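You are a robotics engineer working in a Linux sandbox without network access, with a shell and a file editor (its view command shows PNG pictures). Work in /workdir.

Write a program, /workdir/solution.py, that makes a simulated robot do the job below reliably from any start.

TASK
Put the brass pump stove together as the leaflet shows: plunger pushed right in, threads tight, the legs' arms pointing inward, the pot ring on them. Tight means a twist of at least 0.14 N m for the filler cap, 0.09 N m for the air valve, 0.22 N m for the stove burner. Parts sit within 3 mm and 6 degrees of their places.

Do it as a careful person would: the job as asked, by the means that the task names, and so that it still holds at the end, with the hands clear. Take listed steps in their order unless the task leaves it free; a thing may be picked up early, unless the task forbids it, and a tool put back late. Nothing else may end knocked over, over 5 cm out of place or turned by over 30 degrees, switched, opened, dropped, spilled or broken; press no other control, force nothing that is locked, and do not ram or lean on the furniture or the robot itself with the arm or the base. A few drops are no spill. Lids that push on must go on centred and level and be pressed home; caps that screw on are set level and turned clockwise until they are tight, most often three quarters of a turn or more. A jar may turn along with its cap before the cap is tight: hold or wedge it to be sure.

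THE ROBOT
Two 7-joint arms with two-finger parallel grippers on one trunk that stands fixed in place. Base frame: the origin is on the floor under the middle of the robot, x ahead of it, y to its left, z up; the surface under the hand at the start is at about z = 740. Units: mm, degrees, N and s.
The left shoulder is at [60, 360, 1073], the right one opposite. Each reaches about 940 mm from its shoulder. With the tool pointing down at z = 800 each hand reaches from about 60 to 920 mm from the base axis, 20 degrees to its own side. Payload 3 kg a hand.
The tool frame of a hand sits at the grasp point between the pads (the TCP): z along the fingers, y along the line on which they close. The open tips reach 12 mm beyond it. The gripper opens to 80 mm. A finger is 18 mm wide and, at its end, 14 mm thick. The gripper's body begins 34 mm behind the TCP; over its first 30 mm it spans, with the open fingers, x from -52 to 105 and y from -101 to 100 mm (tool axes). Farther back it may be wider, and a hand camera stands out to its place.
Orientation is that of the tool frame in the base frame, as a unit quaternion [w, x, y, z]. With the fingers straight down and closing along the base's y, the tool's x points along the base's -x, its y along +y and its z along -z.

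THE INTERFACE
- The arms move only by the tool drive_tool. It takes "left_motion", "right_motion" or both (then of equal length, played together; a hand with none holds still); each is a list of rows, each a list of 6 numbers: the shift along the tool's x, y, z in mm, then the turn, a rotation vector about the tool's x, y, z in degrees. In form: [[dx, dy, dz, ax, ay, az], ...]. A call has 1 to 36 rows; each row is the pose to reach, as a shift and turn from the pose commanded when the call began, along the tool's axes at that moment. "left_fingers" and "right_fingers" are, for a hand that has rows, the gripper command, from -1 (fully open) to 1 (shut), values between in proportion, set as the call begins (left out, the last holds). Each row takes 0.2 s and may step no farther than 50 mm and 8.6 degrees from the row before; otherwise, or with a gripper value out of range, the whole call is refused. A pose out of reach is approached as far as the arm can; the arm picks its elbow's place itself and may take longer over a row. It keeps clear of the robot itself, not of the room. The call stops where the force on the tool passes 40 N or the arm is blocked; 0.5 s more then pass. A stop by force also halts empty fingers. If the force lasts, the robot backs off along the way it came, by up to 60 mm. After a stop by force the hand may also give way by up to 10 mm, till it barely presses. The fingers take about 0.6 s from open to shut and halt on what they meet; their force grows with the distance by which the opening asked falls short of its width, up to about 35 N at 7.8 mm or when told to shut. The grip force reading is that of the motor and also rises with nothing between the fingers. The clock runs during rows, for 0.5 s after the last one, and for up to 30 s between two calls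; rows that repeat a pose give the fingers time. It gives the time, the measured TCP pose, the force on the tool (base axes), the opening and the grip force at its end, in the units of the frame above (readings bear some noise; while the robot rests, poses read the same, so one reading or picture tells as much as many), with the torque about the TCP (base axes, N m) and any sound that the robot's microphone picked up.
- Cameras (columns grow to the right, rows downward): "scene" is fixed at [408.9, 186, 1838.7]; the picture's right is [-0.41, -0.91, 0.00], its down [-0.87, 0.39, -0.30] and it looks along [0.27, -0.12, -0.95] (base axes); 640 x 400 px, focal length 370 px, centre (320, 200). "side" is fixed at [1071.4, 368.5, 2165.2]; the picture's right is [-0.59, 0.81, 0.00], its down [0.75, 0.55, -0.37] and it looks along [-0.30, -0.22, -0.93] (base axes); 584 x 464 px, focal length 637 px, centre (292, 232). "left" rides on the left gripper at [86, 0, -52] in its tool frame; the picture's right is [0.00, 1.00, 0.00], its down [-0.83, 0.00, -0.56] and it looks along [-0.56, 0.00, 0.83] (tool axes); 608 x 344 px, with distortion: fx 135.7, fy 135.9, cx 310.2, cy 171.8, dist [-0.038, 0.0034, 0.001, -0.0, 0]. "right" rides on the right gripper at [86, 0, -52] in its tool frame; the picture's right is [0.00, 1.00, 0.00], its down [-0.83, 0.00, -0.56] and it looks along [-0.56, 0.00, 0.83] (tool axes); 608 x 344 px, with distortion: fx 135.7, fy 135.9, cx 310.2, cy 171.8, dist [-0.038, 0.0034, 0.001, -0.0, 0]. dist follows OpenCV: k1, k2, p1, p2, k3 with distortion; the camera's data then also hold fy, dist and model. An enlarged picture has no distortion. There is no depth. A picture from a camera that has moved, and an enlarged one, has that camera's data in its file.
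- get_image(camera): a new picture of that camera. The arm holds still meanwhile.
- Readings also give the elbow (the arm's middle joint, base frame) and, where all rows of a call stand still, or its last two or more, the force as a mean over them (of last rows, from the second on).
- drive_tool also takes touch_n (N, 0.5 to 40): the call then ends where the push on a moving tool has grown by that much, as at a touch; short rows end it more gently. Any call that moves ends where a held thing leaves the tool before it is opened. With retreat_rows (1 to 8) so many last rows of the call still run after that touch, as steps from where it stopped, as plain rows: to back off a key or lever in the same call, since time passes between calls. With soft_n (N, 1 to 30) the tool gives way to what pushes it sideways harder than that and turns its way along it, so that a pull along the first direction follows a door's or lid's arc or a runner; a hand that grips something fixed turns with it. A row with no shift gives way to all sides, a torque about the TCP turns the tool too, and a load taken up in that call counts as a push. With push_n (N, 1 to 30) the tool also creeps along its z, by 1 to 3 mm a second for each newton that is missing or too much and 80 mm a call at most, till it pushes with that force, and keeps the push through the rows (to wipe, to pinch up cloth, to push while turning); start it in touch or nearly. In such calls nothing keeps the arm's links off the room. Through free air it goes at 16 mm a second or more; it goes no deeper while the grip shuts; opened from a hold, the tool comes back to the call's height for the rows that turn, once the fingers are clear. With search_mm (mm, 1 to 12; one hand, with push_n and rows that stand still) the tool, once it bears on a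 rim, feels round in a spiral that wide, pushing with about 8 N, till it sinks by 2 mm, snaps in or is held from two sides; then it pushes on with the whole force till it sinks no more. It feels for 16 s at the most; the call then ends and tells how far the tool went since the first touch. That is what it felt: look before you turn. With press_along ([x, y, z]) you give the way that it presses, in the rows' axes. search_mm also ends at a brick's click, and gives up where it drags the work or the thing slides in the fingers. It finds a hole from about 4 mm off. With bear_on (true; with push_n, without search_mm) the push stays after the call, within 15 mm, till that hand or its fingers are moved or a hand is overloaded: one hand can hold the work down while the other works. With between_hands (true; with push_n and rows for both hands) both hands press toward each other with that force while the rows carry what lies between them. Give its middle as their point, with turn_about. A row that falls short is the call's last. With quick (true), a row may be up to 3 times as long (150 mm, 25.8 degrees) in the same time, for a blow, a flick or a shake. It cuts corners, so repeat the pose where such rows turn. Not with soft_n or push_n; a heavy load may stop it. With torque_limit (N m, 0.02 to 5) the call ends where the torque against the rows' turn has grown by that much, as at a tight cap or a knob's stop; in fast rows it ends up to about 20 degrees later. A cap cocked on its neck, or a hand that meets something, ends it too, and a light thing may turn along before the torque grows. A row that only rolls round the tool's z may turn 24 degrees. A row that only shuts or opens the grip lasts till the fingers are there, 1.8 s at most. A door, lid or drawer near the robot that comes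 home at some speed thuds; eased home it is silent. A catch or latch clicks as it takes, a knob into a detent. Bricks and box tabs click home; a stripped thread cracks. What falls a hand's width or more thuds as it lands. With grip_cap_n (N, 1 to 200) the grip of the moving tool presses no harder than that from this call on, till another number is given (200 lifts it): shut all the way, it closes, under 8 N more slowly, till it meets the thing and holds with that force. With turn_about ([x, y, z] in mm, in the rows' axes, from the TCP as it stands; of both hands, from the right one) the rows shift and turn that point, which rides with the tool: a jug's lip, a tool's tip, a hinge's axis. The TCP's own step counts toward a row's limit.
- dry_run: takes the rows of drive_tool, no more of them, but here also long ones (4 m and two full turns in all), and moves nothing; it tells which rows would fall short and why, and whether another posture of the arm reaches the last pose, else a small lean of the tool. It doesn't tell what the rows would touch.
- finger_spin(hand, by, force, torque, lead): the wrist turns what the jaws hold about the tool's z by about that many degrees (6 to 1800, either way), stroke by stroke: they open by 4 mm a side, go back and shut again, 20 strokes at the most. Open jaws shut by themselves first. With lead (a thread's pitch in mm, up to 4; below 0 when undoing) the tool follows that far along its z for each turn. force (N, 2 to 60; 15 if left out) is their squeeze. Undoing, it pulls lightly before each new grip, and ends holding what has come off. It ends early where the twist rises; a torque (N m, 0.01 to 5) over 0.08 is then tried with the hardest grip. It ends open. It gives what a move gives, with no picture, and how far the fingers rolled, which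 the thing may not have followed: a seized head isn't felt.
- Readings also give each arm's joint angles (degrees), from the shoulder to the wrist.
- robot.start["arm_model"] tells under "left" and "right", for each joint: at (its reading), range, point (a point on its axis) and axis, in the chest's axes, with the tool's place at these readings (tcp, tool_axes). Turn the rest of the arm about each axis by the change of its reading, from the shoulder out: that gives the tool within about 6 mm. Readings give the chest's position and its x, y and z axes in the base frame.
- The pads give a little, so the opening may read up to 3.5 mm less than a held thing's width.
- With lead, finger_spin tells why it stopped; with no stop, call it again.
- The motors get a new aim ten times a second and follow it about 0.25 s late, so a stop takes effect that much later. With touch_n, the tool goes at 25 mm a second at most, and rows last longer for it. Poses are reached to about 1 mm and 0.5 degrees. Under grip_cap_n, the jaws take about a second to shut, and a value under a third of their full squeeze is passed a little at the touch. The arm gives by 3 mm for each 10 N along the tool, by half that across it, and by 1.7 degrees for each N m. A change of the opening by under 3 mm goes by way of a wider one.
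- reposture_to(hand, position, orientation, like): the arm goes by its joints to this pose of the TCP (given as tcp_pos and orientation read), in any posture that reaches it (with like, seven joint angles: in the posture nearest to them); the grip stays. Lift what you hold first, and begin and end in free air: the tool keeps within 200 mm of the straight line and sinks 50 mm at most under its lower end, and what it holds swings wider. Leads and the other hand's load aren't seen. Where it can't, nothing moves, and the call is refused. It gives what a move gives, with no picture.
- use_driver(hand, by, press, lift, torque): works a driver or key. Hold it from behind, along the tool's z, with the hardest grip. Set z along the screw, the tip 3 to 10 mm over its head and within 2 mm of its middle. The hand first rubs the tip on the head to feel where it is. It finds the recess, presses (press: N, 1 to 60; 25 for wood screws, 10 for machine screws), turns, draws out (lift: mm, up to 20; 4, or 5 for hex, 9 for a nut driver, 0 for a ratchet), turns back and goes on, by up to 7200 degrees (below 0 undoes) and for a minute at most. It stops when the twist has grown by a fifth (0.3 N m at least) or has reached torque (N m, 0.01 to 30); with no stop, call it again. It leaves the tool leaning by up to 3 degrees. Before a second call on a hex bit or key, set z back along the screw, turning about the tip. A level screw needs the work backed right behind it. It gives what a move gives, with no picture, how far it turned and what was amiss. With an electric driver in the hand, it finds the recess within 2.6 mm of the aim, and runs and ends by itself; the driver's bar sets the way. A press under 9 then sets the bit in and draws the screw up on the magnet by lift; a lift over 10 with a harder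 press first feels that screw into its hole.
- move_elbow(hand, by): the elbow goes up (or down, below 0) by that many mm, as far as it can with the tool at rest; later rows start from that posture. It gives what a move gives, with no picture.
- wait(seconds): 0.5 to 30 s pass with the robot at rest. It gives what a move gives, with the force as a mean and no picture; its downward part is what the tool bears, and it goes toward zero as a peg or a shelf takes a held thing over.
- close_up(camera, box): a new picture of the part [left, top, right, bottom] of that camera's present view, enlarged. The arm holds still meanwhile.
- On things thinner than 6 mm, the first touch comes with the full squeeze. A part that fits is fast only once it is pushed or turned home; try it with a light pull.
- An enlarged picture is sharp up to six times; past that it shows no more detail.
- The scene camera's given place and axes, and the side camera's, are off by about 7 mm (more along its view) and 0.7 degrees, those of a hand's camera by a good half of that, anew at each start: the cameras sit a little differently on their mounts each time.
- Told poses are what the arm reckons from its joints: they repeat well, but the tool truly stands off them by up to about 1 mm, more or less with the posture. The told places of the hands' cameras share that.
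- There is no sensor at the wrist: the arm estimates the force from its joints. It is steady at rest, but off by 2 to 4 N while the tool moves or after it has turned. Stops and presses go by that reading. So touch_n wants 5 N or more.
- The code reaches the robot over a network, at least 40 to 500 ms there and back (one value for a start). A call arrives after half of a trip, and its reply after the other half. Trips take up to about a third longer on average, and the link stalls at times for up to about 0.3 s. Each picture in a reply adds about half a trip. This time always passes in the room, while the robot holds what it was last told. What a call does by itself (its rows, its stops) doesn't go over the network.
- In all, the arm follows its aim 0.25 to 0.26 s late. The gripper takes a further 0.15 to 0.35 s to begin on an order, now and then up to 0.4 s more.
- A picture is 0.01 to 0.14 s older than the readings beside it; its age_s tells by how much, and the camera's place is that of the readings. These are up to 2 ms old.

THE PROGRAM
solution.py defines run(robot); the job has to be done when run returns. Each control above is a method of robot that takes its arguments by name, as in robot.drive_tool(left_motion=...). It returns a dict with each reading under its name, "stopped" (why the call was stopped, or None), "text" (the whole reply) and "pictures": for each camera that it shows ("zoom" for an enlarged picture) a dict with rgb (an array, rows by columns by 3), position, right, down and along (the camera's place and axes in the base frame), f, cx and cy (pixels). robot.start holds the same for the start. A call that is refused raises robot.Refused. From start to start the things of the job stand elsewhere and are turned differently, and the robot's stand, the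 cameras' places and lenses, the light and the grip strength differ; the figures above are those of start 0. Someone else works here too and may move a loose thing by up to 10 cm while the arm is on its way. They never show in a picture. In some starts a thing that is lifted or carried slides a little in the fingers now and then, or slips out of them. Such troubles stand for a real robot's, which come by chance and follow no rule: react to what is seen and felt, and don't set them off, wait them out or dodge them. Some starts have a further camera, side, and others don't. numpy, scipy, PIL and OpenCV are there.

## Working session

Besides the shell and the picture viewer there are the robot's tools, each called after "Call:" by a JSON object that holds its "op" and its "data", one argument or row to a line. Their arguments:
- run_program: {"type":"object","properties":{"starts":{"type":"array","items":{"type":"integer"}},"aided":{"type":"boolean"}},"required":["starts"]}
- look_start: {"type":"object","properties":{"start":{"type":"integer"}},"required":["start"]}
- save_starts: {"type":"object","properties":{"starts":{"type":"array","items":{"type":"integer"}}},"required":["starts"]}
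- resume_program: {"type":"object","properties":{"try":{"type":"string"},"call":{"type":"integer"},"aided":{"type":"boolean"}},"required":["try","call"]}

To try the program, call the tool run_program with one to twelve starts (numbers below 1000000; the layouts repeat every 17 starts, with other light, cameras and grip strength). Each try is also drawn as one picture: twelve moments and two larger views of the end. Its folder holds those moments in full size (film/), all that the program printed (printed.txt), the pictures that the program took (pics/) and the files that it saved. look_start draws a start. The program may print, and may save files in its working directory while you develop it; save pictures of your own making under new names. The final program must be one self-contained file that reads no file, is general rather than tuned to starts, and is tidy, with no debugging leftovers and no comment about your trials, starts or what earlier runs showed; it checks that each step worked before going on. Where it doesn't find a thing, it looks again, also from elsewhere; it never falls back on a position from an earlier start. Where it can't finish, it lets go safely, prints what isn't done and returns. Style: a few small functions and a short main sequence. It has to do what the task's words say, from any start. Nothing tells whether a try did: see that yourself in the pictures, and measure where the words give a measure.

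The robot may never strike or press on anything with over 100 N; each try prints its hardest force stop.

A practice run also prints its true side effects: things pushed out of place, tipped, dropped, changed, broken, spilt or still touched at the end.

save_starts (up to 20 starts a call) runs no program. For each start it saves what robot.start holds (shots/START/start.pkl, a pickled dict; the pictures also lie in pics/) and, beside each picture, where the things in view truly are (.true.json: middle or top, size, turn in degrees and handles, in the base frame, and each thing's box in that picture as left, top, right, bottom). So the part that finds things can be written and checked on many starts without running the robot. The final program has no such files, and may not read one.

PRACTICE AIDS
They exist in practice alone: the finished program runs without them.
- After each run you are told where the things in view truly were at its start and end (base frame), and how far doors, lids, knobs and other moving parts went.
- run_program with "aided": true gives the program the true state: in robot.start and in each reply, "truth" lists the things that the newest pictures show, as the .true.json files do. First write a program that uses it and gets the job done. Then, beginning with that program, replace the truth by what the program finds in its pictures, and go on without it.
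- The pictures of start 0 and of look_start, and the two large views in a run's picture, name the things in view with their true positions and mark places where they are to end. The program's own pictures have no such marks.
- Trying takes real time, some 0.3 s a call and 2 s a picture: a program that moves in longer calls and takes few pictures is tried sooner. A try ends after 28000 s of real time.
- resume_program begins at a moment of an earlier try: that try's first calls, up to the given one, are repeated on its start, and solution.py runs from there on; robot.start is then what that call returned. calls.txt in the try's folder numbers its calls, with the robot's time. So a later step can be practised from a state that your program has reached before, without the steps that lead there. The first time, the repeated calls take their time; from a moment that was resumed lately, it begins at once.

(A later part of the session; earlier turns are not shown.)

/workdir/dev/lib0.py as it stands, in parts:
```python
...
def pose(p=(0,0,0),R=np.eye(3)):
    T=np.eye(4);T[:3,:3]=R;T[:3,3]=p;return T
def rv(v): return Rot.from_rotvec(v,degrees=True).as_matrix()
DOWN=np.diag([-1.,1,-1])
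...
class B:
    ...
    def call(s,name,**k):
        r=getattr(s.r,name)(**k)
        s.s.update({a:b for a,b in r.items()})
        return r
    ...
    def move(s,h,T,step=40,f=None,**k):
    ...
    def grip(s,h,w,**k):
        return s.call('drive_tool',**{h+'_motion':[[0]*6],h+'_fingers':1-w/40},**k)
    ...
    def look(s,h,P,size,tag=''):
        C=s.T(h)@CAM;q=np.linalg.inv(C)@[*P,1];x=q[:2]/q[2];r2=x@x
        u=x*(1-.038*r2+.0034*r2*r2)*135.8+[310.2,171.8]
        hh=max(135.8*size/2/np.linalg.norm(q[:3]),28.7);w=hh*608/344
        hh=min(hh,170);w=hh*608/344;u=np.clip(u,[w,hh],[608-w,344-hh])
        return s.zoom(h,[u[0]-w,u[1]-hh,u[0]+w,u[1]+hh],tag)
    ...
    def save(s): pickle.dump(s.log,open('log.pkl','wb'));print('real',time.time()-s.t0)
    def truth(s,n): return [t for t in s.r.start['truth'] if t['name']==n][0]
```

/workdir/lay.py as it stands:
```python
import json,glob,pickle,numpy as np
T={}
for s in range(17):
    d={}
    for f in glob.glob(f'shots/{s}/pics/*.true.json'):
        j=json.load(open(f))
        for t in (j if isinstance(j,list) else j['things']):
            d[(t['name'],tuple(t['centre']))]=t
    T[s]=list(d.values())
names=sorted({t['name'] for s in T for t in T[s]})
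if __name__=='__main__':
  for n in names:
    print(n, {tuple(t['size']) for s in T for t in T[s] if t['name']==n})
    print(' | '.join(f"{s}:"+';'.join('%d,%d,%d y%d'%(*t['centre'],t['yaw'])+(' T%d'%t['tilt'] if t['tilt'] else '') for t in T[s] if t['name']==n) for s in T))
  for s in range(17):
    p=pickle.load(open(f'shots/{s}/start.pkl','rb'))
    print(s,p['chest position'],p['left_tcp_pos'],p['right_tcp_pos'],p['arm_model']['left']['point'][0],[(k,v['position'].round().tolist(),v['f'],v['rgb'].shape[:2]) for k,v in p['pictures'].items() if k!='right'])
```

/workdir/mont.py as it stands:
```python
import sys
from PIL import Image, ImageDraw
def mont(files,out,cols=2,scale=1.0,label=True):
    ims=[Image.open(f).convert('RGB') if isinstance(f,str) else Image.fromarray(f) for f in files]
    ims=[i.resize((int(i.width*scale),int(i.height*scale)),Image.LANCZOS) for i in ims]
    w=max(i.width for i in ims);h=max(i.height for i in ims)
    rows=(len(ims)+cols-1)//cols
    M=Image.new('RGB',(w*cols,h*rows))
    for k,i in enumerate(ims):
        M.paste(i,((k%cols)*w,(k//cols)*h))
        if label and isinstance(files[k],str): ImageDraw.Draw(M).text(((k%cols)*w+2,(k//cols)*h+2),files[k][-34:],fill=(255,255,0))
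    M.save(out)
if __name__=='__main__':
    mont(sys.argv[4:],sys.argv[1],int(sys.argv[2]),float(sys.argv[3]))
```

View /workdir/start0/pics/000_scene.png

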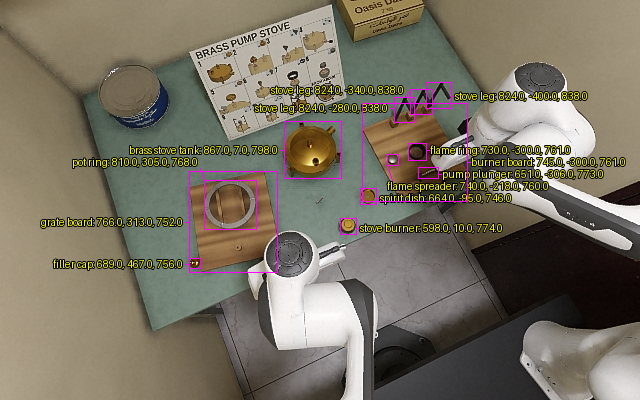

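```bash
cd /workdir && python3 lay.py | head -40 | cut -c1-1300; cat dev/fitm.py; ls runs v
```

```text
air valve {(28.0, 12.0, 28.0)}
0:710,51,754 y109 | 1:754,504,766 y-10 | 2:921,236,754 y-84 | 3:568,380,754 y116 | 4:921,293,754 y151 | 5:752,431,754 y79 | 6:600,223,754 y-157 | 7:572,221,754 y66 | 8:651,452,766 y50 | 9:703,138,754 y-144 | 10:696,198,754 y-142 | 11:873,65,754 y14 | 12:704,212,766 y-22 | 13:574,232,754 y-136 | 14:590,441,754 y-77 | 15:604,527,754 y24 | 16:573,88,754 y65
brass stove tank {(205.0, 175.0, 116.0)}
0:867,7,798 y-66 | 1:776,99,798 y-108 | 2:776,10,798 y86 | 3:811,85,798 y16 | 4:701,39,798 y138 | 5:866,-7,798 y-78 | 6:815,9,798 y-138 | 7:865,10,798 y-90 | 8:884,28,798 y-100 | 9:850,-20,798 y31 | 10:776,22,798 y-112 | 11:705,-2,798 y-3 | 12:790,-69,798 y179 | 13:806,6,798 y-147 | 14:766,48,798 y138 | 15:816,99,798 y-180 | 16:800,-11,798 y20
burner board {(240.0, 270.0, 42.0)}
0:745,-300,761 y-90 | 1:754,-198,761 y-83 | 2:755,-311,761 y-80 | 3:745,-200,761 y-90 | 4:745,-250,761 y-90 | 5:747,-291,761 y-85 | 6:746,-325,761 y-92 | 7:743,-298,761 y-88 | 8:745,-250,761 y-90 | 9:745,-300,761 y-90 | 10:746,-275,761 y-89 | 11:745,-250,761 y-90 | 12:745,-300,761 y-90 | 13:745,-300,761 y-90 | 14:747,-266,761 y-89 | 15:745,-200,761 y-90 | 16:758,-315,761 y-96
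filler cap {(30.0, 30.0, 22.0)}
0:689,467,756 y-123 T28 | 1:572,357,751 y50 | 2:676,445,751 y-17 | 3:889,226,757 y-2 T30 | 4:803,233,763 y133 | 5:595,373,751 y-52 | 6:646,119,751 y-104 | 7:760,155,757 y71 T33 | 8:653,244,757 y-73 T34 | 9:664,440,751 y-123 | 10:627,492,751 y72 | 11:591,434,751 y-84 | 12:692,447,751 y-60 | 13:590,301,751 y-175 | 14:621,328,757 y159 T31 | 15:643,176,751 y41 | 16:691,440,751 y48 T180
flame ring {(55.0, 55.0, 18.0)}
0:730,-300,761 y-90 | 1:742,-172,761 y92 | 2:741,-314,761 y-80 | 3:739,-217,761 y-1 | 4:730,-250,761 y-90 | 5:707,-201,761 y-36 | 6:731,-324,761 y-92 | 7:728,-299,761 y-88 | 8:733,-203,761 y-105 | 9:747,-222,761 y115 | 10:731,-276,761 y-89 | 11:801,-150,761 y100 | 12:721,-214,761 y-161 | 13:730,-300,761 y-90 | 14:773,-152,761 y-73 | 15:730,-200,761 y-90 | 16:744,-313,761 y-96
flame spreader {(32.0, 32.0, 17.0)}
0:740,-218,760 y99 | 1:827,-113,760 y-28 | 2:901,-246,748 y51 | 3:687,-360,748 y146 | 4:600,-160,755 y-70 T32 | 5:692,-62,748 y132 | 6:698,-428,760 y115 | 7:660,-77,748 y142 | 8:585,-91,748 y-121 | 9:731,-470,748 y-36 T180 | 10:592,-333,748 y-77 | 11:928,-228,748 y-72 | 12:713,-451,748 y118 | 13:771,-453,748 y-163 | 14:563,-313,748 y-77 T180 | 15:868,-60,748 y152 | 16:817,-483,748 y-92
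grate board {(240.0, 270.0, 24.0)}
0:766,313,752 y-101 | 1:732,399,752 y-99 | 2:765,280,752 y-90 | 3:778,354,752 y-87 | 4: | 5: | 6:765,280,752 y-90 | 7:754,288,752 y-90 | 8:748,367,752 y-96 | 9:728,270,752 y-93 | 10:775,326,752 y-94 | 11:777,331,752 y-88 | 12:761,281,752 y-89 | 13:765,280,752 y-90 | 14:771,337,752 y-94 | 15:782,405,752 y-88 | 16:757,268,752 y-97
pot ring {(156.0, 156.0, 13.0)}
0:810,305,768 y-101 | 1:777,392,768 y-99 | 2:810,280,768 y-90 | 3:823,357,768 y-87 | 4:799,352,768 y-92 | 5:810,280,768 y-90 | 6:810,280,768 y-90 | 7:799,288,768 y-90 | 8:792,362,768 y-96 | 9:773,267,768 y-93 | 10:820,323,768 y-94 | 11:865,207,756 y-86 T7 | 12:830,156,758 y165 T9 | 13:810,280,768 y-90 | 14:815,334,768 y-94 | 15:827,407,768 y-88 | 16:802,262,768 y-97
pump plunger {(22.0, 22.0, 91.0)}
0:651,-306,773 y-180 T90 | 1:661,-214,773 y-173 T90 | 2:663,-333,773 y-170 T90 | 3:651,-206,773 y-180 T90 | 4:651,-255,773 y-180 T90 | 5:653,-304,773 y-175 T90 | 6:651,-327,773 y178 T90 | 7:649,-307,773 y-178 T90 | 8:651,-256,773 y-180 T90 | 9:651,-306,773 y-180 T90 | 10:651,-283,773 y-179 T90 | 11:651,-256,773 y-180 T90 | 12:651,-306,773 y-180 T90 | 13:651,-306,773 y-180 T90 | 14:653,-274,773 y-178 T90 | 15:651,-206,773 y-180 T90 | 16:664,-311,773 y174 T90
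spirit dish {(48.0, 48.0, 12.0)}
0:664,-95,746 y-141 | 1:645,367,758 y142 | 2:603,270,746 y17 | 3:589,448,746 y162 | 4:645,437,758 y170 | 5:618,251,753 y-165 T23 | 6:673,205,758 y-90 | 7:633,99,746 y39 | 8:714,517,746 y-44 | 9:630,-37,746 y-118 | 10:600,386,746 y-132 | 11:585,286,746 y-112 | 12:638,-40,746 y133 | 13:702,460,746 y62 | 14:780,456,758 y-92 | 15:601,275,746 y73 | 16:620,193,758 y38
stove burner {(48.0, 48.0, 68.0)}
0:598,10,774 y166 | 1:644,-312,786 y111 | 2:627,12,774 y105 | 3:794,-373,774 y145 | 4:877,-149,786 y-157 | 5:659,1,760 y-147 T73 | 6:586,-20,774 y0 | 7:733,-97,774 y-152 | 8:728,6,774 y-120 | 9:680,-483,760 y172 T73 | 10:598,83,774 y133 | 11:775,-402,774 y-162 | 12:635,-88,774 y-108 T180 | 13:689,-42,760 y141 T73 | 14:938,-219,774 y-134 | 15:582,-37,774 y2 | 16:667,-415,786 y79
stove leg {(54.0, 7.0, 173.0)}
0:824,-280,838 y0 T2;824,-340,838 y0 T2;824,-400,838 y0 T2 | 1:831,-168,838 y7 T2;838,-228,838 y7 T2;845,-288,838 y7 T2 | 2:830,-279,838 y10 T2;840,-338,838 y10 T2;850,-397,838 y10 T2 | 3:824,-180,838 y0 T2;824,-240,838 y0 T2;824,-300,838 y0 T2 | 4:824,-230,838 y0 T2;824,-290,838 y0 T2;824,-350,838 y0 T2 | 5:824,-265,838 y5 T2;829,-325,838 y5 T2;834,-385,838 y5 T2 | 6:826,-307,838 y-2 T2;824,-367,838 y-2 T2;822,-427,838 y-2 T2 | 7:822,-276,838 y2 T2;823,-336,838 y2 T2;825,-396,838 y2 T2 | 8:824,-230,838 y0 T2;824,-290,838 y0 T2;824,-350,838 y0 T2 | 9:824,-280,838 y0 T2;824,-340,838 y0 T2;824,-400,838 y0 T2 | 10:824,-254,838 y1 T2;825,-314,838 y1 T2;827,-374,838 y1 T2 | 11:824,-230,838 y0 T2;824,-290,838 y0 T2;824,-350,838 y0 T2 | 12:824,-280,838 y0 T2;824,-340,838 y0 T2;824,-400,838 y0 T2 | 13:824,-280,838 y0 T2;824,-340,838 y0 T2;824,-400,838 y0 T2 | 14:826,-244,838 y1 T2;827,-304,838 y1 T2;829,-364,838 y1 T2 | 15:824,-180,838 y0 T2;824,-240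,838 y0 T2;824,-300,838 y0 T2 | 16:839,-302,838 y-6 T2;833,-362,838 y-6 T2;827,-422,838 y-6 T2
0 [0.0, -0.0, 1073.0] [502.3, 191.4, 1030.4] [578.5, -252.8, 1093.2] [60.0, 360.0, 0.0] [('scene', [409.0, 186.0, 1839.0], 369.9, (400, 640)), ('left', [416.0, 192.0, 1083.0], 135.7, (344, 608)), ('side', [1071.0, 368.0, 2165.0], 637.4, (464, 584))]
1 [-0.1, 0.0, 1072.9] [481.5, 266.4, 1055.4] [567.3, -190.0, 1106.8] [60.0, 360.0, 0.0] [('scene', [970.0, -406.0, 1650.0], 402.6, (400, 640)), ('left', [395.0, 266.0, 1108.0], 135.7, (344, 608)), ('side', [525.0, 278.0, 1817.0], 474.5, (464, 584))]
2 [-0.1, 0.0, 1073.0] [603.6, 165.0, 1074.4] [523.5, -241.1, 1048.7] [60.0, 360.0, 0.0] [('scene', [461.0, 88.0, 1824.0], 385.9, (400, 640)), ('left', [517.0, 165.0, 1127.0], 135.7, (344, 608)), ('side', [1083.0, -211.0, 2156.0], 611.8, (464, 584))]
3 [-0.1, -0.1, 1072.8] [641.2, 207.0, 1106.3] [519.0, -175.0, 1061.3] [60.0, 360.0, 0.0] [('scene', [311.0, 303.0, 2147.0], 549.5, (400, 640)), ('left', [555.0, 208.0, 1159.0], 135.7, (344, 608)), ('side', [444.0, -184.0, 1825.0], 583.1, (464, 584))]
4 [0.0, 0.1, 1073.1] [543.1, 147.9, 1128.2] [545.9, -327.1, 1097.7] [60.0, 360.0, 0.0] [('scene', [-76.0, 11.0, 1514.0], 322.9, (400, 640)), ('left', [456.0, 148.0, 1180.0], 135.7, (344, 608)), ('side', [848.0, -5.0, 2191.0], 637.4, (464, 584))]
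5 [0.1, -0.1, 1072.9] [515.6, 231.9, 1122.2] [553.0, -318.6, 1103.8] [60.0, 360.0, 0.0] [('scene', [556.0, -289.0, 1795.0], 426.2, (400, 640)), ('left', [429.0, 232.0, 1174.0], 135.7, (344, 608)), ('side', [535.0, 335.0, 1795.0], 342.3, (464, 584))]
6 [-0.1, 0.0, 1073.1] [594.1, 127.6, 1031.0] [522.9, -352.5, 1064.7] [60.0, 360.0, 0.0] [('scene', [537.0, -322.0, 1768.0], 420.9, (400, 640)), ('left', [508.0, 128.0, 1083.0], 135.7, (344, 608)), ('side', [1138.0, -105.0, 2094.0], 637.4, (464, 584))]
7 [0.1, -0.1, 1073.0] [660.3, 136.5, 1074.8] [507.8, -283.6, 1041.4] [60.0, 360.0, 0.0] [('scene', [1012.0, 518.0, 1551.0], 395.4, (400, 640)), ('left', [574.0, 137.0, 1127.0], 135.7, (344, 608)), ('side', [552.0, -170.0, 1771.0], 560.8, (464, 584))]
8 [0.2, -0.2, 1073.0] [488.1, 192.8, 1033.3] [536.4, -286.7, 1064.8] [60.0, 360.0, 0.0] [('scene', [1121.0, 533.0, 1661.0], 419.2, (400, 640)), ('left', [401.0, 193.0, 1086.0], 135.7, (344, 608)), ('side', [572.0, 157.0, 1863.0], 452.7, (464, 584))]
9 [-0.1, -0.1, 1073.1] [611.3, 257.1, 1061.8] [600.4, -346.0, 1091.3] [60.0, 360.0, 0.0] [('scene', [498.0, 301.0, 1862.0], 308.8, (400, 640)), ('left', [525.0, 258.0, 1114.0], 135.7, (344, 608)), ('side', [1090.0, -121.0, 1862.0], 523.5, (464, 584))]
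10 [-0.1, 0.0, 1072.9] [630.0, 223.7, 1123.5] [554.8, -200.7, 1029.0] [60.0, 360.0, 0.0] [('scene', [976.0, 556.0, 1714.0], 383.6, (400, 640)), ('left', [544.0, 224.0, 1176.0], 135.7, (344, 608)), ('side', [334.0, 271.0, 2195.0], 564.7, (464, 584))]
11 [-0.2, -0.1, 1073.0] [588.3, 282.7, 1068.1] [568.3, -216.3, 1056.6] [60.0, 360.0, 0.0] [('scene', [538.0, 50.0, 1954.0], 509.4, (400, 640)), ('left', [502.0, 283.0, 1120.0], 135.7, (344, 608)), ('side', [983.0, -345.0, 2237.0], 580.5, (464, 584))]
12 [0.0, 0.0, 1073.1] [593.4, 166.5, 1096.7] [620.7, -319.3, 1028.5] [60.0, 360.0, 0.0] [('scene', [507.0, 22.0, 1887.0], 523.5, (400, 640)), ('left', [507.0, 166.0, 1149.0], 135.7, (344, 608))]
13 [0.2, -0.1, 1072.9] [644.4, 193.5, 1118.4] [556.9, -358.4, 1068.5] [60.0, 360.0, 0.0] [('scene', [537.0, -139.0, 1878.0], 549.5, (400, 640)), ('left', [558.0, 194.0, 1171.0], 135.7, (344, 608)), ('side', [1028.0, -18.0, 2218.0], 637.4, (464, 584))]
14 [-0.1, 0.0, 1073.1] [646.8, 200.8, 1098.5] [468.4, -242.3, 1062.4] [60.0, 360.0, 0.0] [('scene', [565.0, -271.0, 1779.0], 405.4, (400, 640)), ('left', [560.0, 201.0, 1151.0], 135.7, (344, 608)), ('side', [940.0, 498.0, 2101.0], 538.7, (464, 584))]
15 [-0.1, 0.0, 1073.0] [560.2, 243.5, 1084.1] [527.9, -219.8, 1046.9] [60.0, 360.0, 0.0] [('scene', [989.0, 590.0, 1675.0], 381.2, (400, 640)), ('left', [474.0, 244.0, 1137.0], 135.7, (344, 608)), ('side', [463.0, -116.0, 1790.0], 486.2, (464, 584))]
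from models import *
import time
np.set_printoptions(suppress=True,linewidth=200,precision=2)
N=dict(cap='filler cap',valve='air valve',dish='spirit dish',ring='flame ring',spreader='flame spreader',burner='stove burner',plunger='pump plunger',leg='stove leg',pot='pot ring',tank='brass stove tank')
D={s:pickle.load(open(f'/workdir/runs/005_start{s}/cal.pkl','rb')) for s in(15,12,16)}
D[11]=pickle.load(open(f'/workdir/runs/004_start11/cal.pkl','rb'))
def tpose(n,t,sh):
    c=(sh.low+sh.high)/2
    R=turn(z=t['yaw'])
    if n=='plunger':R=R@turn(x=-90)
    elif n=='leg':R=R@turn(y=-2)
    elif t['tilt']==180:R=R@turn(x=180)
    return shift(*t['centre'])@R@shift(*-c)
def fitparams(n,cases,iters=4,fix=()):
    f,d,sp=M[n];d0=dict(d);K=[k for k in d if k not in fix]
    for it in range(iters):
        sh=make(n);sl=[1,.6,.4,.3,.3,.3][it]
        Jp=[]
        for k in K:
            for e in(-1e-7,1e-7):
                P=np.concatenate([s.edges(sp) for s in f(**{**d,k:d[k]+e})])
                if len(P)==len(sh.pieces):break
            Jp.append((P[:,0]-sh.pieces[:,0])/e)
        Jp=np.stack(Jp,1);tree=cKDTree(sh.pieces[:,0]);H=np.eye(len(K))*.3;g=np.array([d0[k]-d[k] for k in K])*.3
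        for c in cases:
            c[0]=refine(sh,c[0],c[1],slacks=(sl,)*3).pose;A=[];b=[];nv=len(c[1])
            for v,s in enumerate(c[1]):
                ax=s.pose[:3,:2];T=refine(sh,c[0],[s],SLIDE,(sl,sl)).pose;off=ax.T@(T[:3,3]-c[0][:3,3]);T=shift(*ax@off)@c[0]
                pts,px,nn,dd,w=s.trace(sh,T)
                if len(px)<5:continue
                sc=s.scale(apply(T,sh.middle));dist,m=s.nearest_edges(px,nn,dd,max(.9,sl*sc))
                bs=np.einsum("nkj,nj->nk",s.project(pts[:,None]+.1*np.eye(3))-px[:,None],nn)*10
                i=tree.query(apply(inv(T),pts))[1];V=np.zeros((len(px),2*nv));V[:,2*v:2*v+2]=bs@ax
                W=np.sqrt(w*m)/sc
                A.append(np.c_[np.einsum('nkj,nj->nk',Jp[i],bs@T[:3,:3]),bs,np.radians(np.cross(pts-T[:3,3],bs)),V]*W[:,None]);b.append((dist+bs@ax@off)*W)
            A=np.concatenate(A);b=np.concatenate(b);HH=A.T@A+np.diag(np.r_[np.zeros(len(K)),[1e-3]*6,[1]*2*nv]);gg=A.T@b;k=len(K)
            S=HH[:k,k:]@np.linalg.inv(HH[k:,k:]);H+=HH[:k,:k]-S@HH[k:,:k];g+=gg[:k]-S@gg[k:]
        for k,x in zip(K,np.linalg.solve(H,g)):d[k]+=x
    print(n,', '.join(f'{k}={v:.2f}' for k,v in d.items()))
if __name__=='__main__':
  ims=[]
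  for n in sys.argv[1:]:
    t0=time.time();sh=make(n);t1=time.time();cases=[]
    for s,L in D.items():
        P=[p for p in L if p['tag'] in(N[n],n)]
        ts=[t for p in P for t in p['truth'] if t['name']==N[n]]
        if not ts or ts[0]['tilt'] in(7,9) or (s==12 and n in('cap','valve')):continue
        S=[Shot(p,p['T']) for p in P];T=tpose(n,ts[-1],sh);t2=time.time()
        F=refine(sh,T,S);print(n,s,round(F.share,2),apply(F.pose,sh.middle)-apply(T,sh.middle),as_row(F.pose@inv(T))[3:],'t %.2f %.2f'%(t1-t0,time.time()-t2));cases.append([F.pose,S])
    fitparams(n,cases);sh=make(n);print('  ',[round(refine(sh,*c).share,2) for c in cases])
    s=cases[-1][1][1];ims.append(draw(s,[(sh,refine(sh,cases[-1][0],[s],SLIDE).pose)]))
  mont(ims,'/workdir/v/a.png',3)
runs:
002_start0
003_start11
004_start11
005_start12
005_start15
005_start16
007_start0
007_start1
007_start11
007_start12
007_start13
007_start14
007_start16
007_start2
007_start4
007_start5
007_start7
007_start9

v:
a.png
b.png
c.png
```

```bash
cd /workdir && python3 -c "
import pickle,numpy as np
p=pickle.load(open('shots/0/start.pkl','rb'))
print(p['arm_model']['left'])
print(p['text'][:1500])
for r in ('004_start11','005_start12'):
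    L=pickle.load(open(f'runs/{r}/cal.pkl','rb'))
    print([q['tag'] for q in L])
"
```

```text
{'at': [14.83, -9.99, 5.9, 136.24, 1.3, 53.7, 19.82], 'range': [[-164.0, 164.0], [-99.0, 99.0], [-164.0, 164.0], [6.0, 174.0], [-164.0, 164.0], [-33.0, 179.0], [-209.0, 119.0]], 'point': [[60.0, 360.0, 0.0], [60.0, 360.0, 0.0], [7.0, 374.0, 311.2], [83.0, 345.1, 325.4], [419.3, 221.5, 164.6], [419.3, 221.5, 164.6], [502.0, 191.5, 57.6]], 'axis': [[0.0, 0.0, -1.0], [0.256, 0.9667, 0.0], [0.1676, -0.0444, -0.9848], [0.3525, 0.9356, 0.0178], [-0.7579, 0.2743, 0.592], [0.34, 0.9404, -0.0004], [0.0, 0.0004, 1.0]], 'slides': [False, False, False, False, False, False, False], 'tcp': [502.0, 191.5, -42.4], 'tool_axes': [[-1.0, 0.001, 0.0], [0.001, 1.0, -0.0004], [0.0, -0.0004, -1.0]]}
time_s: 0.0
left_tcp_pos: [502.3, 191.4, 1030.4]
left_orientation: [0.0, 0.001, 1.0, 0.0]
left_ft_force: [0.0, 0.0, 0.0]
left_torque: [0.0, 0.0, 0.0]
left_grip_width: 80.1
left_finger_force: 0.1
left_joint angles: [14.8, -10.0, 5.9, 136.2, 1.3, 53.7, 19.8]
left_elbow: [83.0, 345.1, 1398.1]
right_tcp_pos: [578.5, -252.8, 1093.2]
right_orientation: [0.0, 0.0, 1.0, 0.0]
right_ft_force: [0.0, 0.0, 0.0]
right_torque: [0.0, 0.0, 0.0]
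right_grip_width: 80.1
right_finger_force: 0.1
right_joint angles: [6.8, -4.0, 4.8, 119.9, 0.4, 64.1, 11.4]
right_elbow: [119.1, -346.1, 1394.0]
chest position: [0.0, -0.0, 1073.0]
chest axes: [[1.0, -0.0002, 0.0], [0.0002, 1.0, 0.0], [0.0, 0.0, 1.0]]
['cal', 'cal', 'cal', 'cal', 'cal', 'cal', 'cal', 'cal', 'cal', 'cal', 'tank', 'tank', 'cal', 'tank', 'tank', 'cal', 'tank', 'tank', 'cal', 'tank', 'tank', 'cal', 'tank', 'tank', 'cal', 'tank', 'tank', 'cal', 'cal', 'cal', 'cal', 'cal', 'cal', 'cal', 'cal', 'cal', 'cal', 'cal', 'tank', 'tank', 'cal', 'tank', 'tank', 'cal', 'tank', 'tank', 'cal', 'tank', 'tank', 'cal', 'tank', 'tank', 'cal', 'tank', 'tank', 'cal']
['fing', 'fing', 'fing', 'cal', 'cal', 'cal', 'cal', 'cal', 'cal', 'cal', 'cal', 'fing', 'fing', 'fing', 'cal', 'cal', 'cal', 'cal', 'cal', 'cal', 'cal', 'cal', 'brass stove tank', 'brass stove tank', 'brass stove tank', 'pump plunger', 'pump plunger', 'pump plunger', 'spirit dish', 'spirit dish', 'spirit dish', 'flame ring', 'flame ring', 'flame ring', 'flame spreader', 'flame spreader', 'flame spreader', 'stove leg', 'stove leg', 'stove leg', 'stove leg', 'pot ring', 'pot ring', 'pot ring', 'filler cap', 'filler cap', 'filler cap', 'air valve', 'air valve', 'air valve', 'stove burner', 'stove burner', 'stove burner']
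```

```bash
cd /workdir && python3 -c "
import pickle,numpy as np
from mont import mont
L=pickle.load(open('runs/005_start15/cal.pkl','rb'))
ims=[p['rgb'][::-1,::-1].copy() for p in L if p['tag'] not in('fing','cal')]
mont(ims[1::3][:11]+[ims[0]],'v/a.png',3,0.8)
L=pickle.load(open('runs/004_start11/cal.pkl','rb'))
mont([p['rgb'][::-1,::-1].copy() for p in L if p['tag']=='cal'][:4],'v/b.png',2,1)
"; ls runs/002_start0 runs/002_start0/pics runs/003_start11/pics | head -80
```

```text
runs/002_start0:
calls.txt
film
film.png
pics
printed.txt
solution.py

runs/002_start0/pics:
000_left.json
000_left.png
000_right.json
000_right.png
000_scene.json
000_scene.png
000_side.json
000_side.png
001_zoom.json
001_zoom.png
002_zoom.json
002_zoom.png
003_zoom.json
003_zoom.png
004_zoom.json
004_zoom.png
005_zoom.json
005_zoom.png
006_zoom.json
006_zoom.png
007_zoom.json
007_zoom.png
008_zoom.json
008_zoom.png
009_zoom.json
009_zoom.png
010_zoom.json
010_zoom.png
011_zoom.json
011_zoom.png
012_zoom.json
012_zoom.png

runs/003_start11/pics:
000_left.json
000_left.png
000_right.json
000_right.png
000_scene.json
000_scene.png
000_side.json
000_side.png
003_zoom.json
003_zoom.png
005_zoom.json
005_zoom.png
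008_zoom.json
008_zoom.png
009_zoom.json
009_zoom.png
013_zoom.json
013_zoom.png
014_zoom.json
014_zoom.png
016_zoom.json
016_zoom.png
017_zoom.json
017_zoom.png
```

View /workdir/v/a.png

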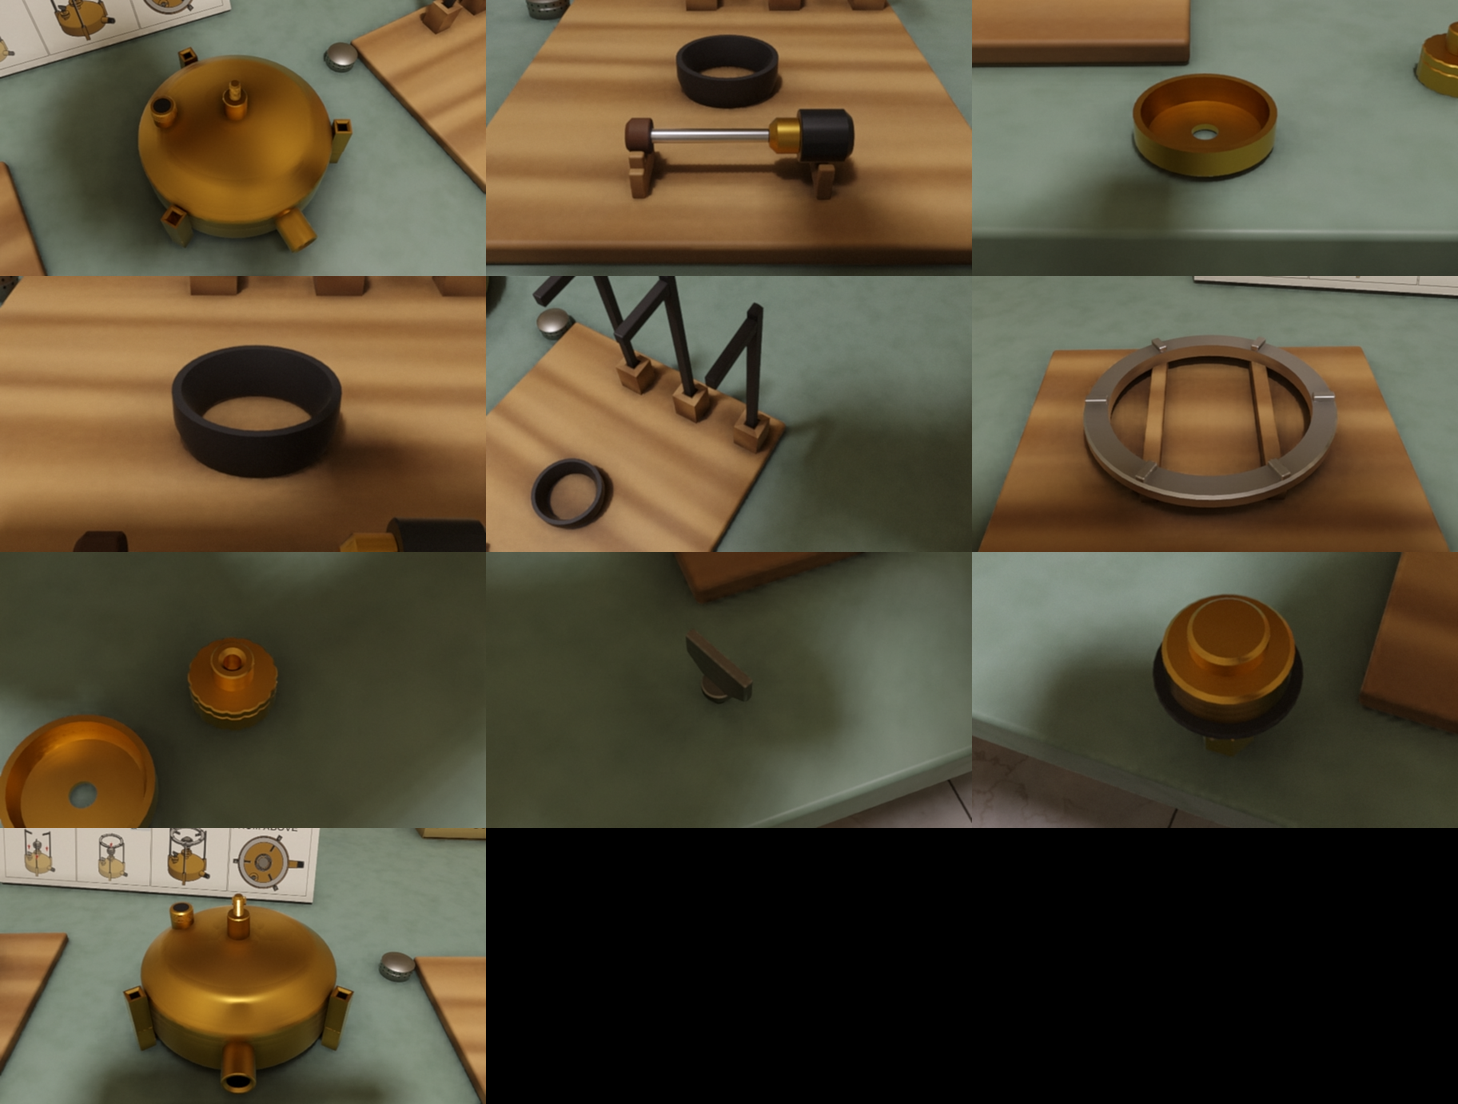

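```bash
cd /workdir && python3 mont.py v/b.png 4 0.4 runs/002_start0/pics/*_zoom.png runs/003_start11/pics/*_zoom.png
```

```text
(no output)
```

View /workdir/v/b.png

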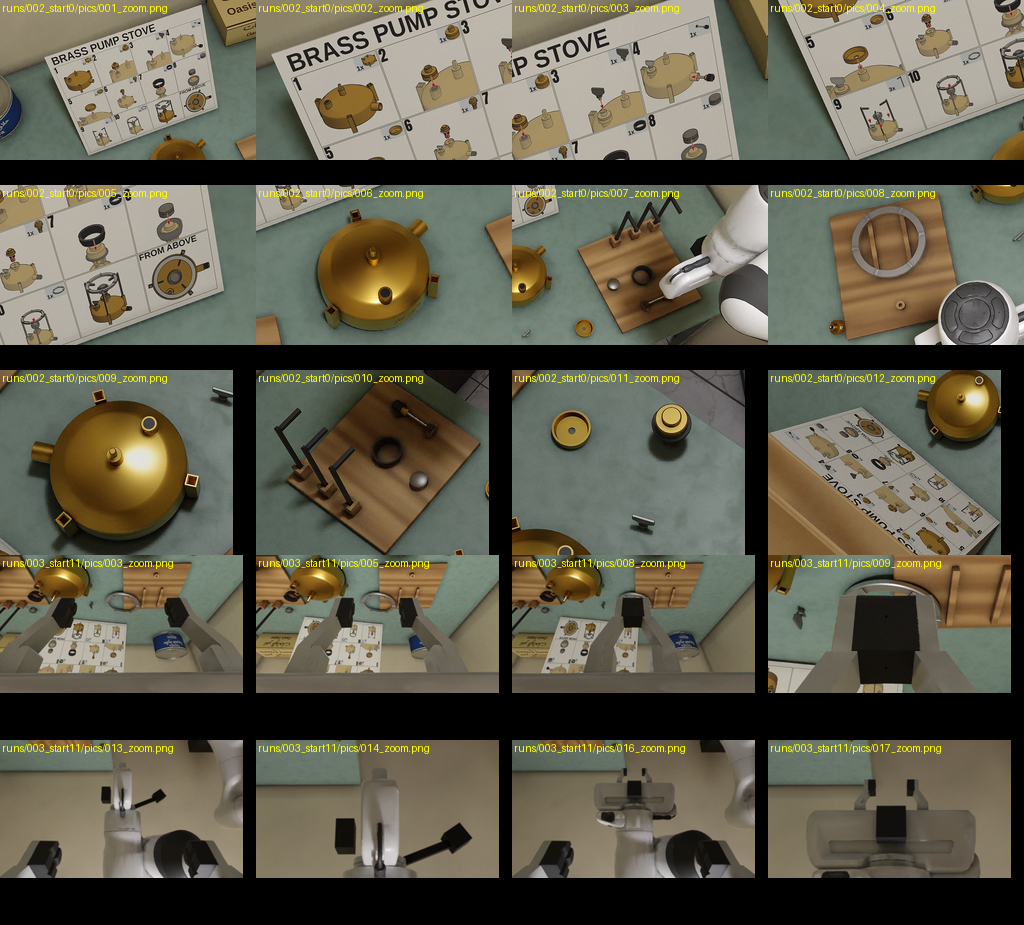

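```bash
cd /workdir && python3 -c "
import pickle,numpy as np
from mont import mont
from PIL import Image
L=pickle.load(open('runs/005_start15/cal.pkl','rb'))
ims=[p['rgb'][::-1,::-1].copy() for p in L if p['tag']=='brass stove tank']
a=np.array(Image.fromarray(ims[0][:100,190:400]).resize((840,400),Image.LANCZOS))
b=np.array(Image.open('runs/002_start0/pics/005_zoom.png').convert('RGB').crop((180,110,560,370)).resize((760,520),Image.LANCZOS))
c=np.array(Image.open('runs/003_start11/pics/014_zoom.png').convert('RGB'));d=np.array(Image.open('runs/003_start11/pics/016_zoom.png').convert('RGB'))
mont([a,b,c,d],'v/b.png',2,0.9)
"
```

```text
(no output)
```

View /workdir/v/b.png

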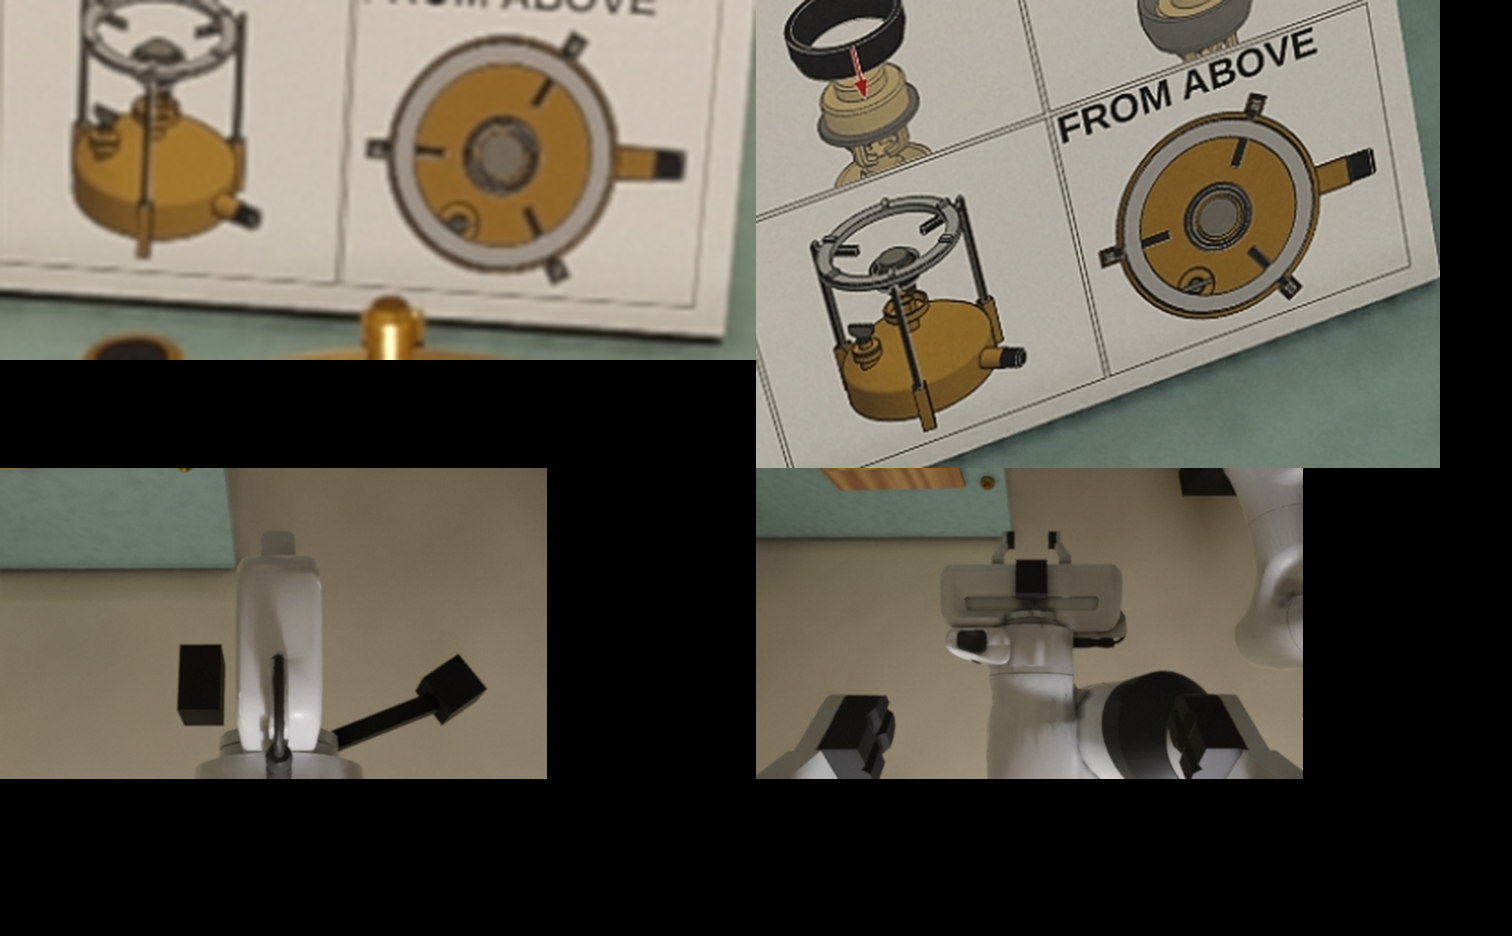

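```bash
cd /workdir && cat > dev/e5.py <<'EOF'
def show(b,h,tag,r=None):
    s=b.s;txt=''
    if r is not None:
        txt=' | '.join(l for l in r['text'].split('\n') if not l.startswith(('left_','right_','chest','time_s','left joints','right joints')))
    print(tag,s['time_s'],s[h+'_tcp_pos'],'F',s[h+'_ft_force'],'M',s[h+'_torque'],'w',s[h+'_grip_width'],s[h+'_finger_force'],txt[:400])
def run(robot):
    b=B(robot);h='left'
    t=b.truth('brass stove tank');K=pose([*t['centre'][:2],740],rv([0,0,t['yaw']]))@pose([-6.2,0,0])
    down=lambda p,yaw=0:pose(p,rv([0,0,yaw])@DOWN)
    b.move('right',down([400,-340,1080]))
    p=K[:3,3]
    b.move(h,down(p+[0,0,180],-20),f=0);b.move(h,down(p+[0,0,98],-20),step=15);show(b,h,'at',b.call('wait',seconds=1))
    show(b,h,'grip',b.grip(h,0))
    show(b,h,'lift',b.move(h,down(p+[0,0,118],-20),step=4));show(b,h,'w',b.call('wait',seconds=1))
    q=np.array([760,-10,740.])
    show(b,h,'mv',b.move(h,down(q+[0,0,118],-60),step=4))
    show(b,h,'dn',b.move(h,down(q+[0,0,98],-60),step=4));show(b,h,'w',b.call('wait',seconds=1))
    b.grip(h,40);b.move(h,down(q+[0,0,220],-20))
    K=pose(q,rv([0,0,t['yaw']-40]))
    c=np.array(b.truth('filler cap')['centre'],float)
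    b.move(h,down(c+[0,0,200]),f=-.3);b.move(h,down(c+[0,0,40]));b.move(h,down(c+[0,0,6]),step=8);show(b,h,'grip',b.grip(h,0))
    b.move(h,down(c+[0,0,200]))
    n=(K@[55.9*np.cos(np.radians(-120)),55.9*np.sin(np.radians(-120)),88,1])[:3]
    b.move(h,down(n+[0,0,120],-20));b.move(h,down(n+[0,0,17+8],-20),step=15);b.look(h,n,80,'cap');print('neck',n)
    show(b,h,'pre',b.call('wait',seconds=1))
    show(b,h,'touch',b.move(h,down(n+[0,0,17-12],-20),step=1,touch_n=5));b.look(h,n,80,'cap')
    b.save()
EOF
cat dev/lib0.py dev/e5.py > solution.py
```

```text
(no output)
```

Call:
{"op": "run_program", "data": {
  "starts": [10],
  "aided": true
}}

```text
start 10: the program ran to its end; ended at 43 s after 23 calls; force stops 0; side effects: ps tank is still touched; picture: runs/008_start10/film.png
truly, at the start (base frame, mm): brass stove tank middle [776.0, 22.0, 798.0], turned -112.0 degrees; pump plunger middle [651.0, -283.0, 773.0], turned -179.0 degrees; spirit dish middle [600.0, 386.0, 746.0], turned -132.0 degrees; flame ring middle [731.0, -276.0, 761.0], turned -89.0 degrees; flame spreader middle [592.0, -333.0, 748.0], turned -77.0 degrees; stove leg middle [824.0, -254.0, 838.0], turned 1.0 degrees; stove leg middle [825.0, -314.0, 838.0], turned 1.0 degrees; stove leg middle [827.0, -374.0, 838.0], turned 1.0 degrees; pot ring middle [820.0, 323.0, 768.0], turned -94.0 degrees; filler cap middle [627.0, 492.0, 751.0], turned 72.0 degrees; air valve middle [696.0, 198.0, 754.0], turned -142.0 degrees; stove burner middle [598.0, 83.0, 774.0], turned 133.0 degrees; burner board middle [746.0, -275.0, 761.0], turned -89.0 degrees; grate board middle [775.0, 326.0, 752.0], turned -94.0 degrees
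truly, at the end (base frame, mm): brass stove tank middle [756.0, -13.0, 798.0], turned -153.0 degrees; pump plunger middle [651.0, -283.0, 773.0], turned -179.0 degrees; spirit dish middle [600.0, 385.0, 746.0], turned -133.0 degrees; flame ring middle [731.0, -276.0, 761.0], turned -89.0 degrees; flame spreader middle [592.0, -333.0, 748.0], turned -77.0 degrees; stove leg middle [824.0, -254.0, 838.0], turned 1.0 degrees; stove leg middle [825.0, -314.0, 838.0], turned 1.0 degrees; stove leg middle [827.0, -374.0, 838.0], turned 1.0 degrees; pot ring middle [820.0, 323.0, 768.0], turned -94.0 degrees; filler cap middle [622.0, 439.0, 751.0], turned -93.0 degrees; air valve middle [696.0, 198.0, 754.0], turned -142.0 degrees; stove burner middle [598.0, 83.0, 774.0], turned 133.0 degrees; grate board middle [775.0, 326.0, 752.0], turned -94.0 degrees; stove leaflet middle [1062.0, 182.0, 873.0], turned -91.0 degrees; burner board middle [746.0, -275.0, 761.0], turned -89.0 degrees
move left [778.  28. 920.] None [-0. -0.  2.]
at 7.5 [778.4, 28.1, 836.6] F [0.0, -1.0, 2.1] M [0.13, 0.07, 0.11] w 40.0 0.1 
grip 8.7 [778.1, 27.5, 836.5] F [-1.5, -2.8, 2.2] M [0.09, 0.03, 0.23] w 17.9 39.2 
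lift 10.6 [778.3, 28.4, 857.7] F [0.2, -0.8, -13.5] M [0.1, 0.06, 0.16] w 17.9 39.2 
w 12.2 [778.4, 28.4, 857.7] F [-0.5, -0.4, -12.5] M [0.22, -0.14, 0.19] w 17.9 39.3 
mv 15.1 [760.2, -9.8, 858.1] F [0.5, -1.9, -12.0] M [0.29, -0.05, 0.03] w 17.9 38.8 
dn 16.9 [760.6, -10.5, 838.4] F [-0.7, -3.1, -10.6] M [0.44, -0.16, 0.22] w 17.9 39.3 
w 18.5 [760.5, -10.5, 838.3] F [-1.1, -3.1, -10.3] M [0.44, -0.12, 0.25] w 17.9 39.0 
move left [627. 492. 951.] None [ 1.4 -0.4  3.1]
grip 30.2 [626.2, 492.1, 756.5] F [0.5, 0.3, 0.5] M [-0.04, -0.05, 0.06] w 28.8 38.7 
move left [627. 492. 951.] stopped in row 5 (left hand): the held thing left the tool; the commanded pose is now the measured one [-0.3 -0.1  1. ]
move left [762.  46. 853.] None [ 1.   1.6 -1. ]
neck [761.95088187  45.86594723 828.        ]
pre 39.3 [762.2, 43.9, 851.9] F [-0.1, -0.5, 1.4] M [0.05, -0.08, 0.19] w 0.0 20.2 
move left [762.  46. 833.] stopped in row 16 (left hand): the force on the tool changed by as much as was asked; the commanded pose now lies on the row's line, as far along as the tool got [-0.5  0.6  7.7]
touch 43.1 [761.3, 45.5, 840.7] F [-0.3, -1.3, 0.2] M [0.19, -0.02, -0.19] w 0.0 20.4 stopped in row 16 (left hand): the force on the tool changed by as much as was asked; the commanded pose now lies on the row's line, as far along as the tool got
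real 27.03882622718811
```

View /workdir/runs/008_start10/film.png

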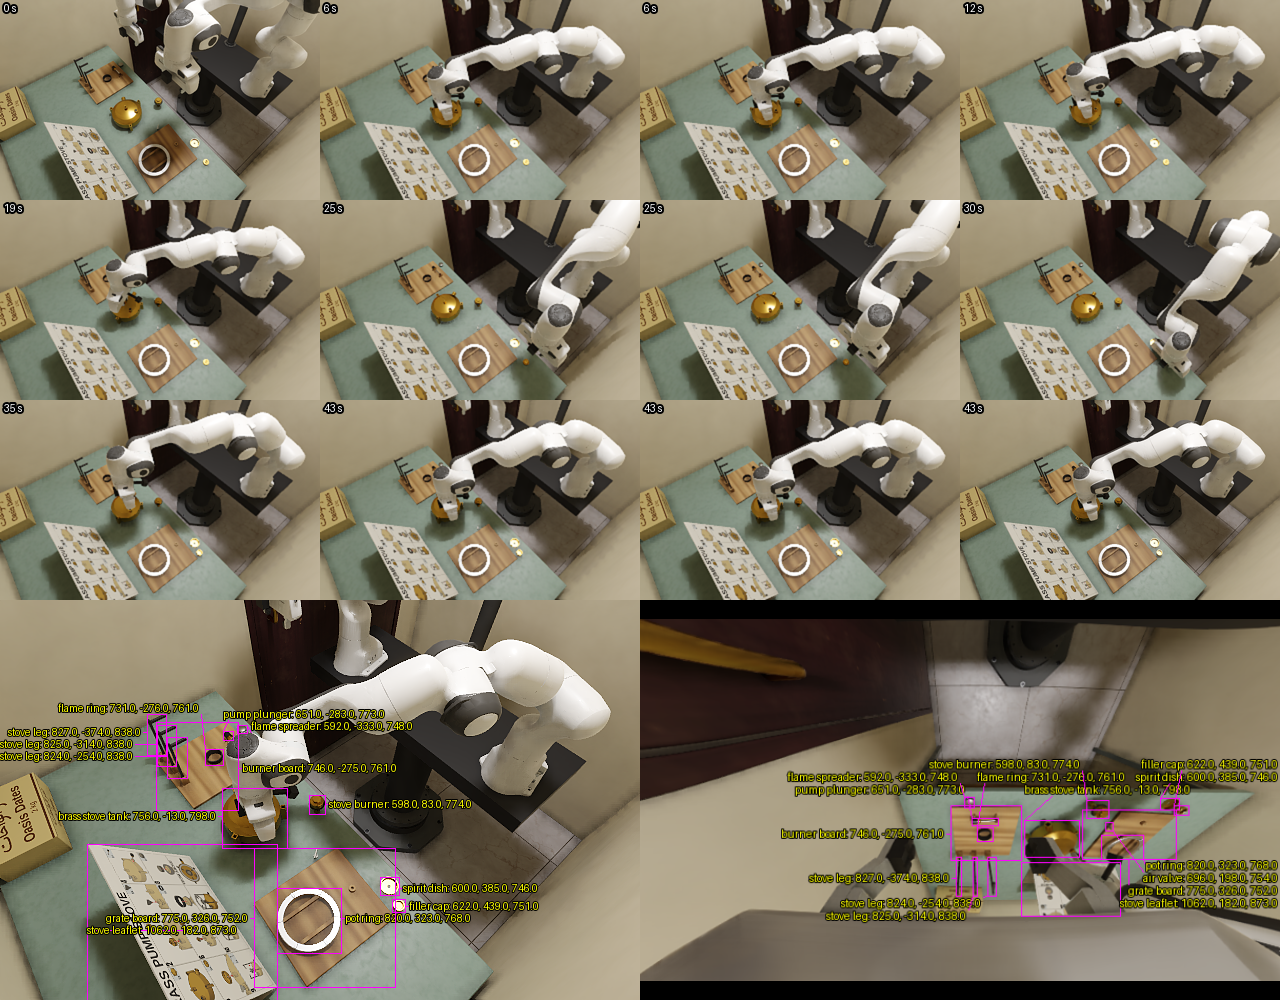

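```bash
cd /workdir && cut -c1-200 runs/008_start10/calls.txt; ls runs/008_start10 runs/008_start10/film
```

```text
1 1.8 s drive_tool
2 4.0 s drive_tool
3 5.9 s drive_tool
4 7.5 s wait
5 8.7 s drive_tool
6 10.6 s drive_tool
7 12.2 s wait
8 15.1 s drive_tool
9 16.9 s drive_tool
10 18.5 s wait
11 19.9 s drive_tool
12 21.8 s drive_tool
13 25.0 s drive_tool
14 26.8 s drive_tool
15 28.5 s drive_tool
16 30.2 s drive_tool
17 32.3 s drive_tool
18 35.4 s drive_tool
19 37.4 s drive_tool
20 37.5 s close_up
21 39.3 s wait
22 43.1 s drive_tool
23 43.2 s close_up
runs/008_start10:
calls.txt
film
film.png
log.pkl
pics
printed.txt
solution.py

runs/008_start10/film:
00_0s.png
01_6s.png
02_6s.png
03_12s.png
04_19s.png
05_25s.png
06_25s.png
07_30s.png
08_35s.png
09_43s.png
10_43s.png
11_43s.png
```

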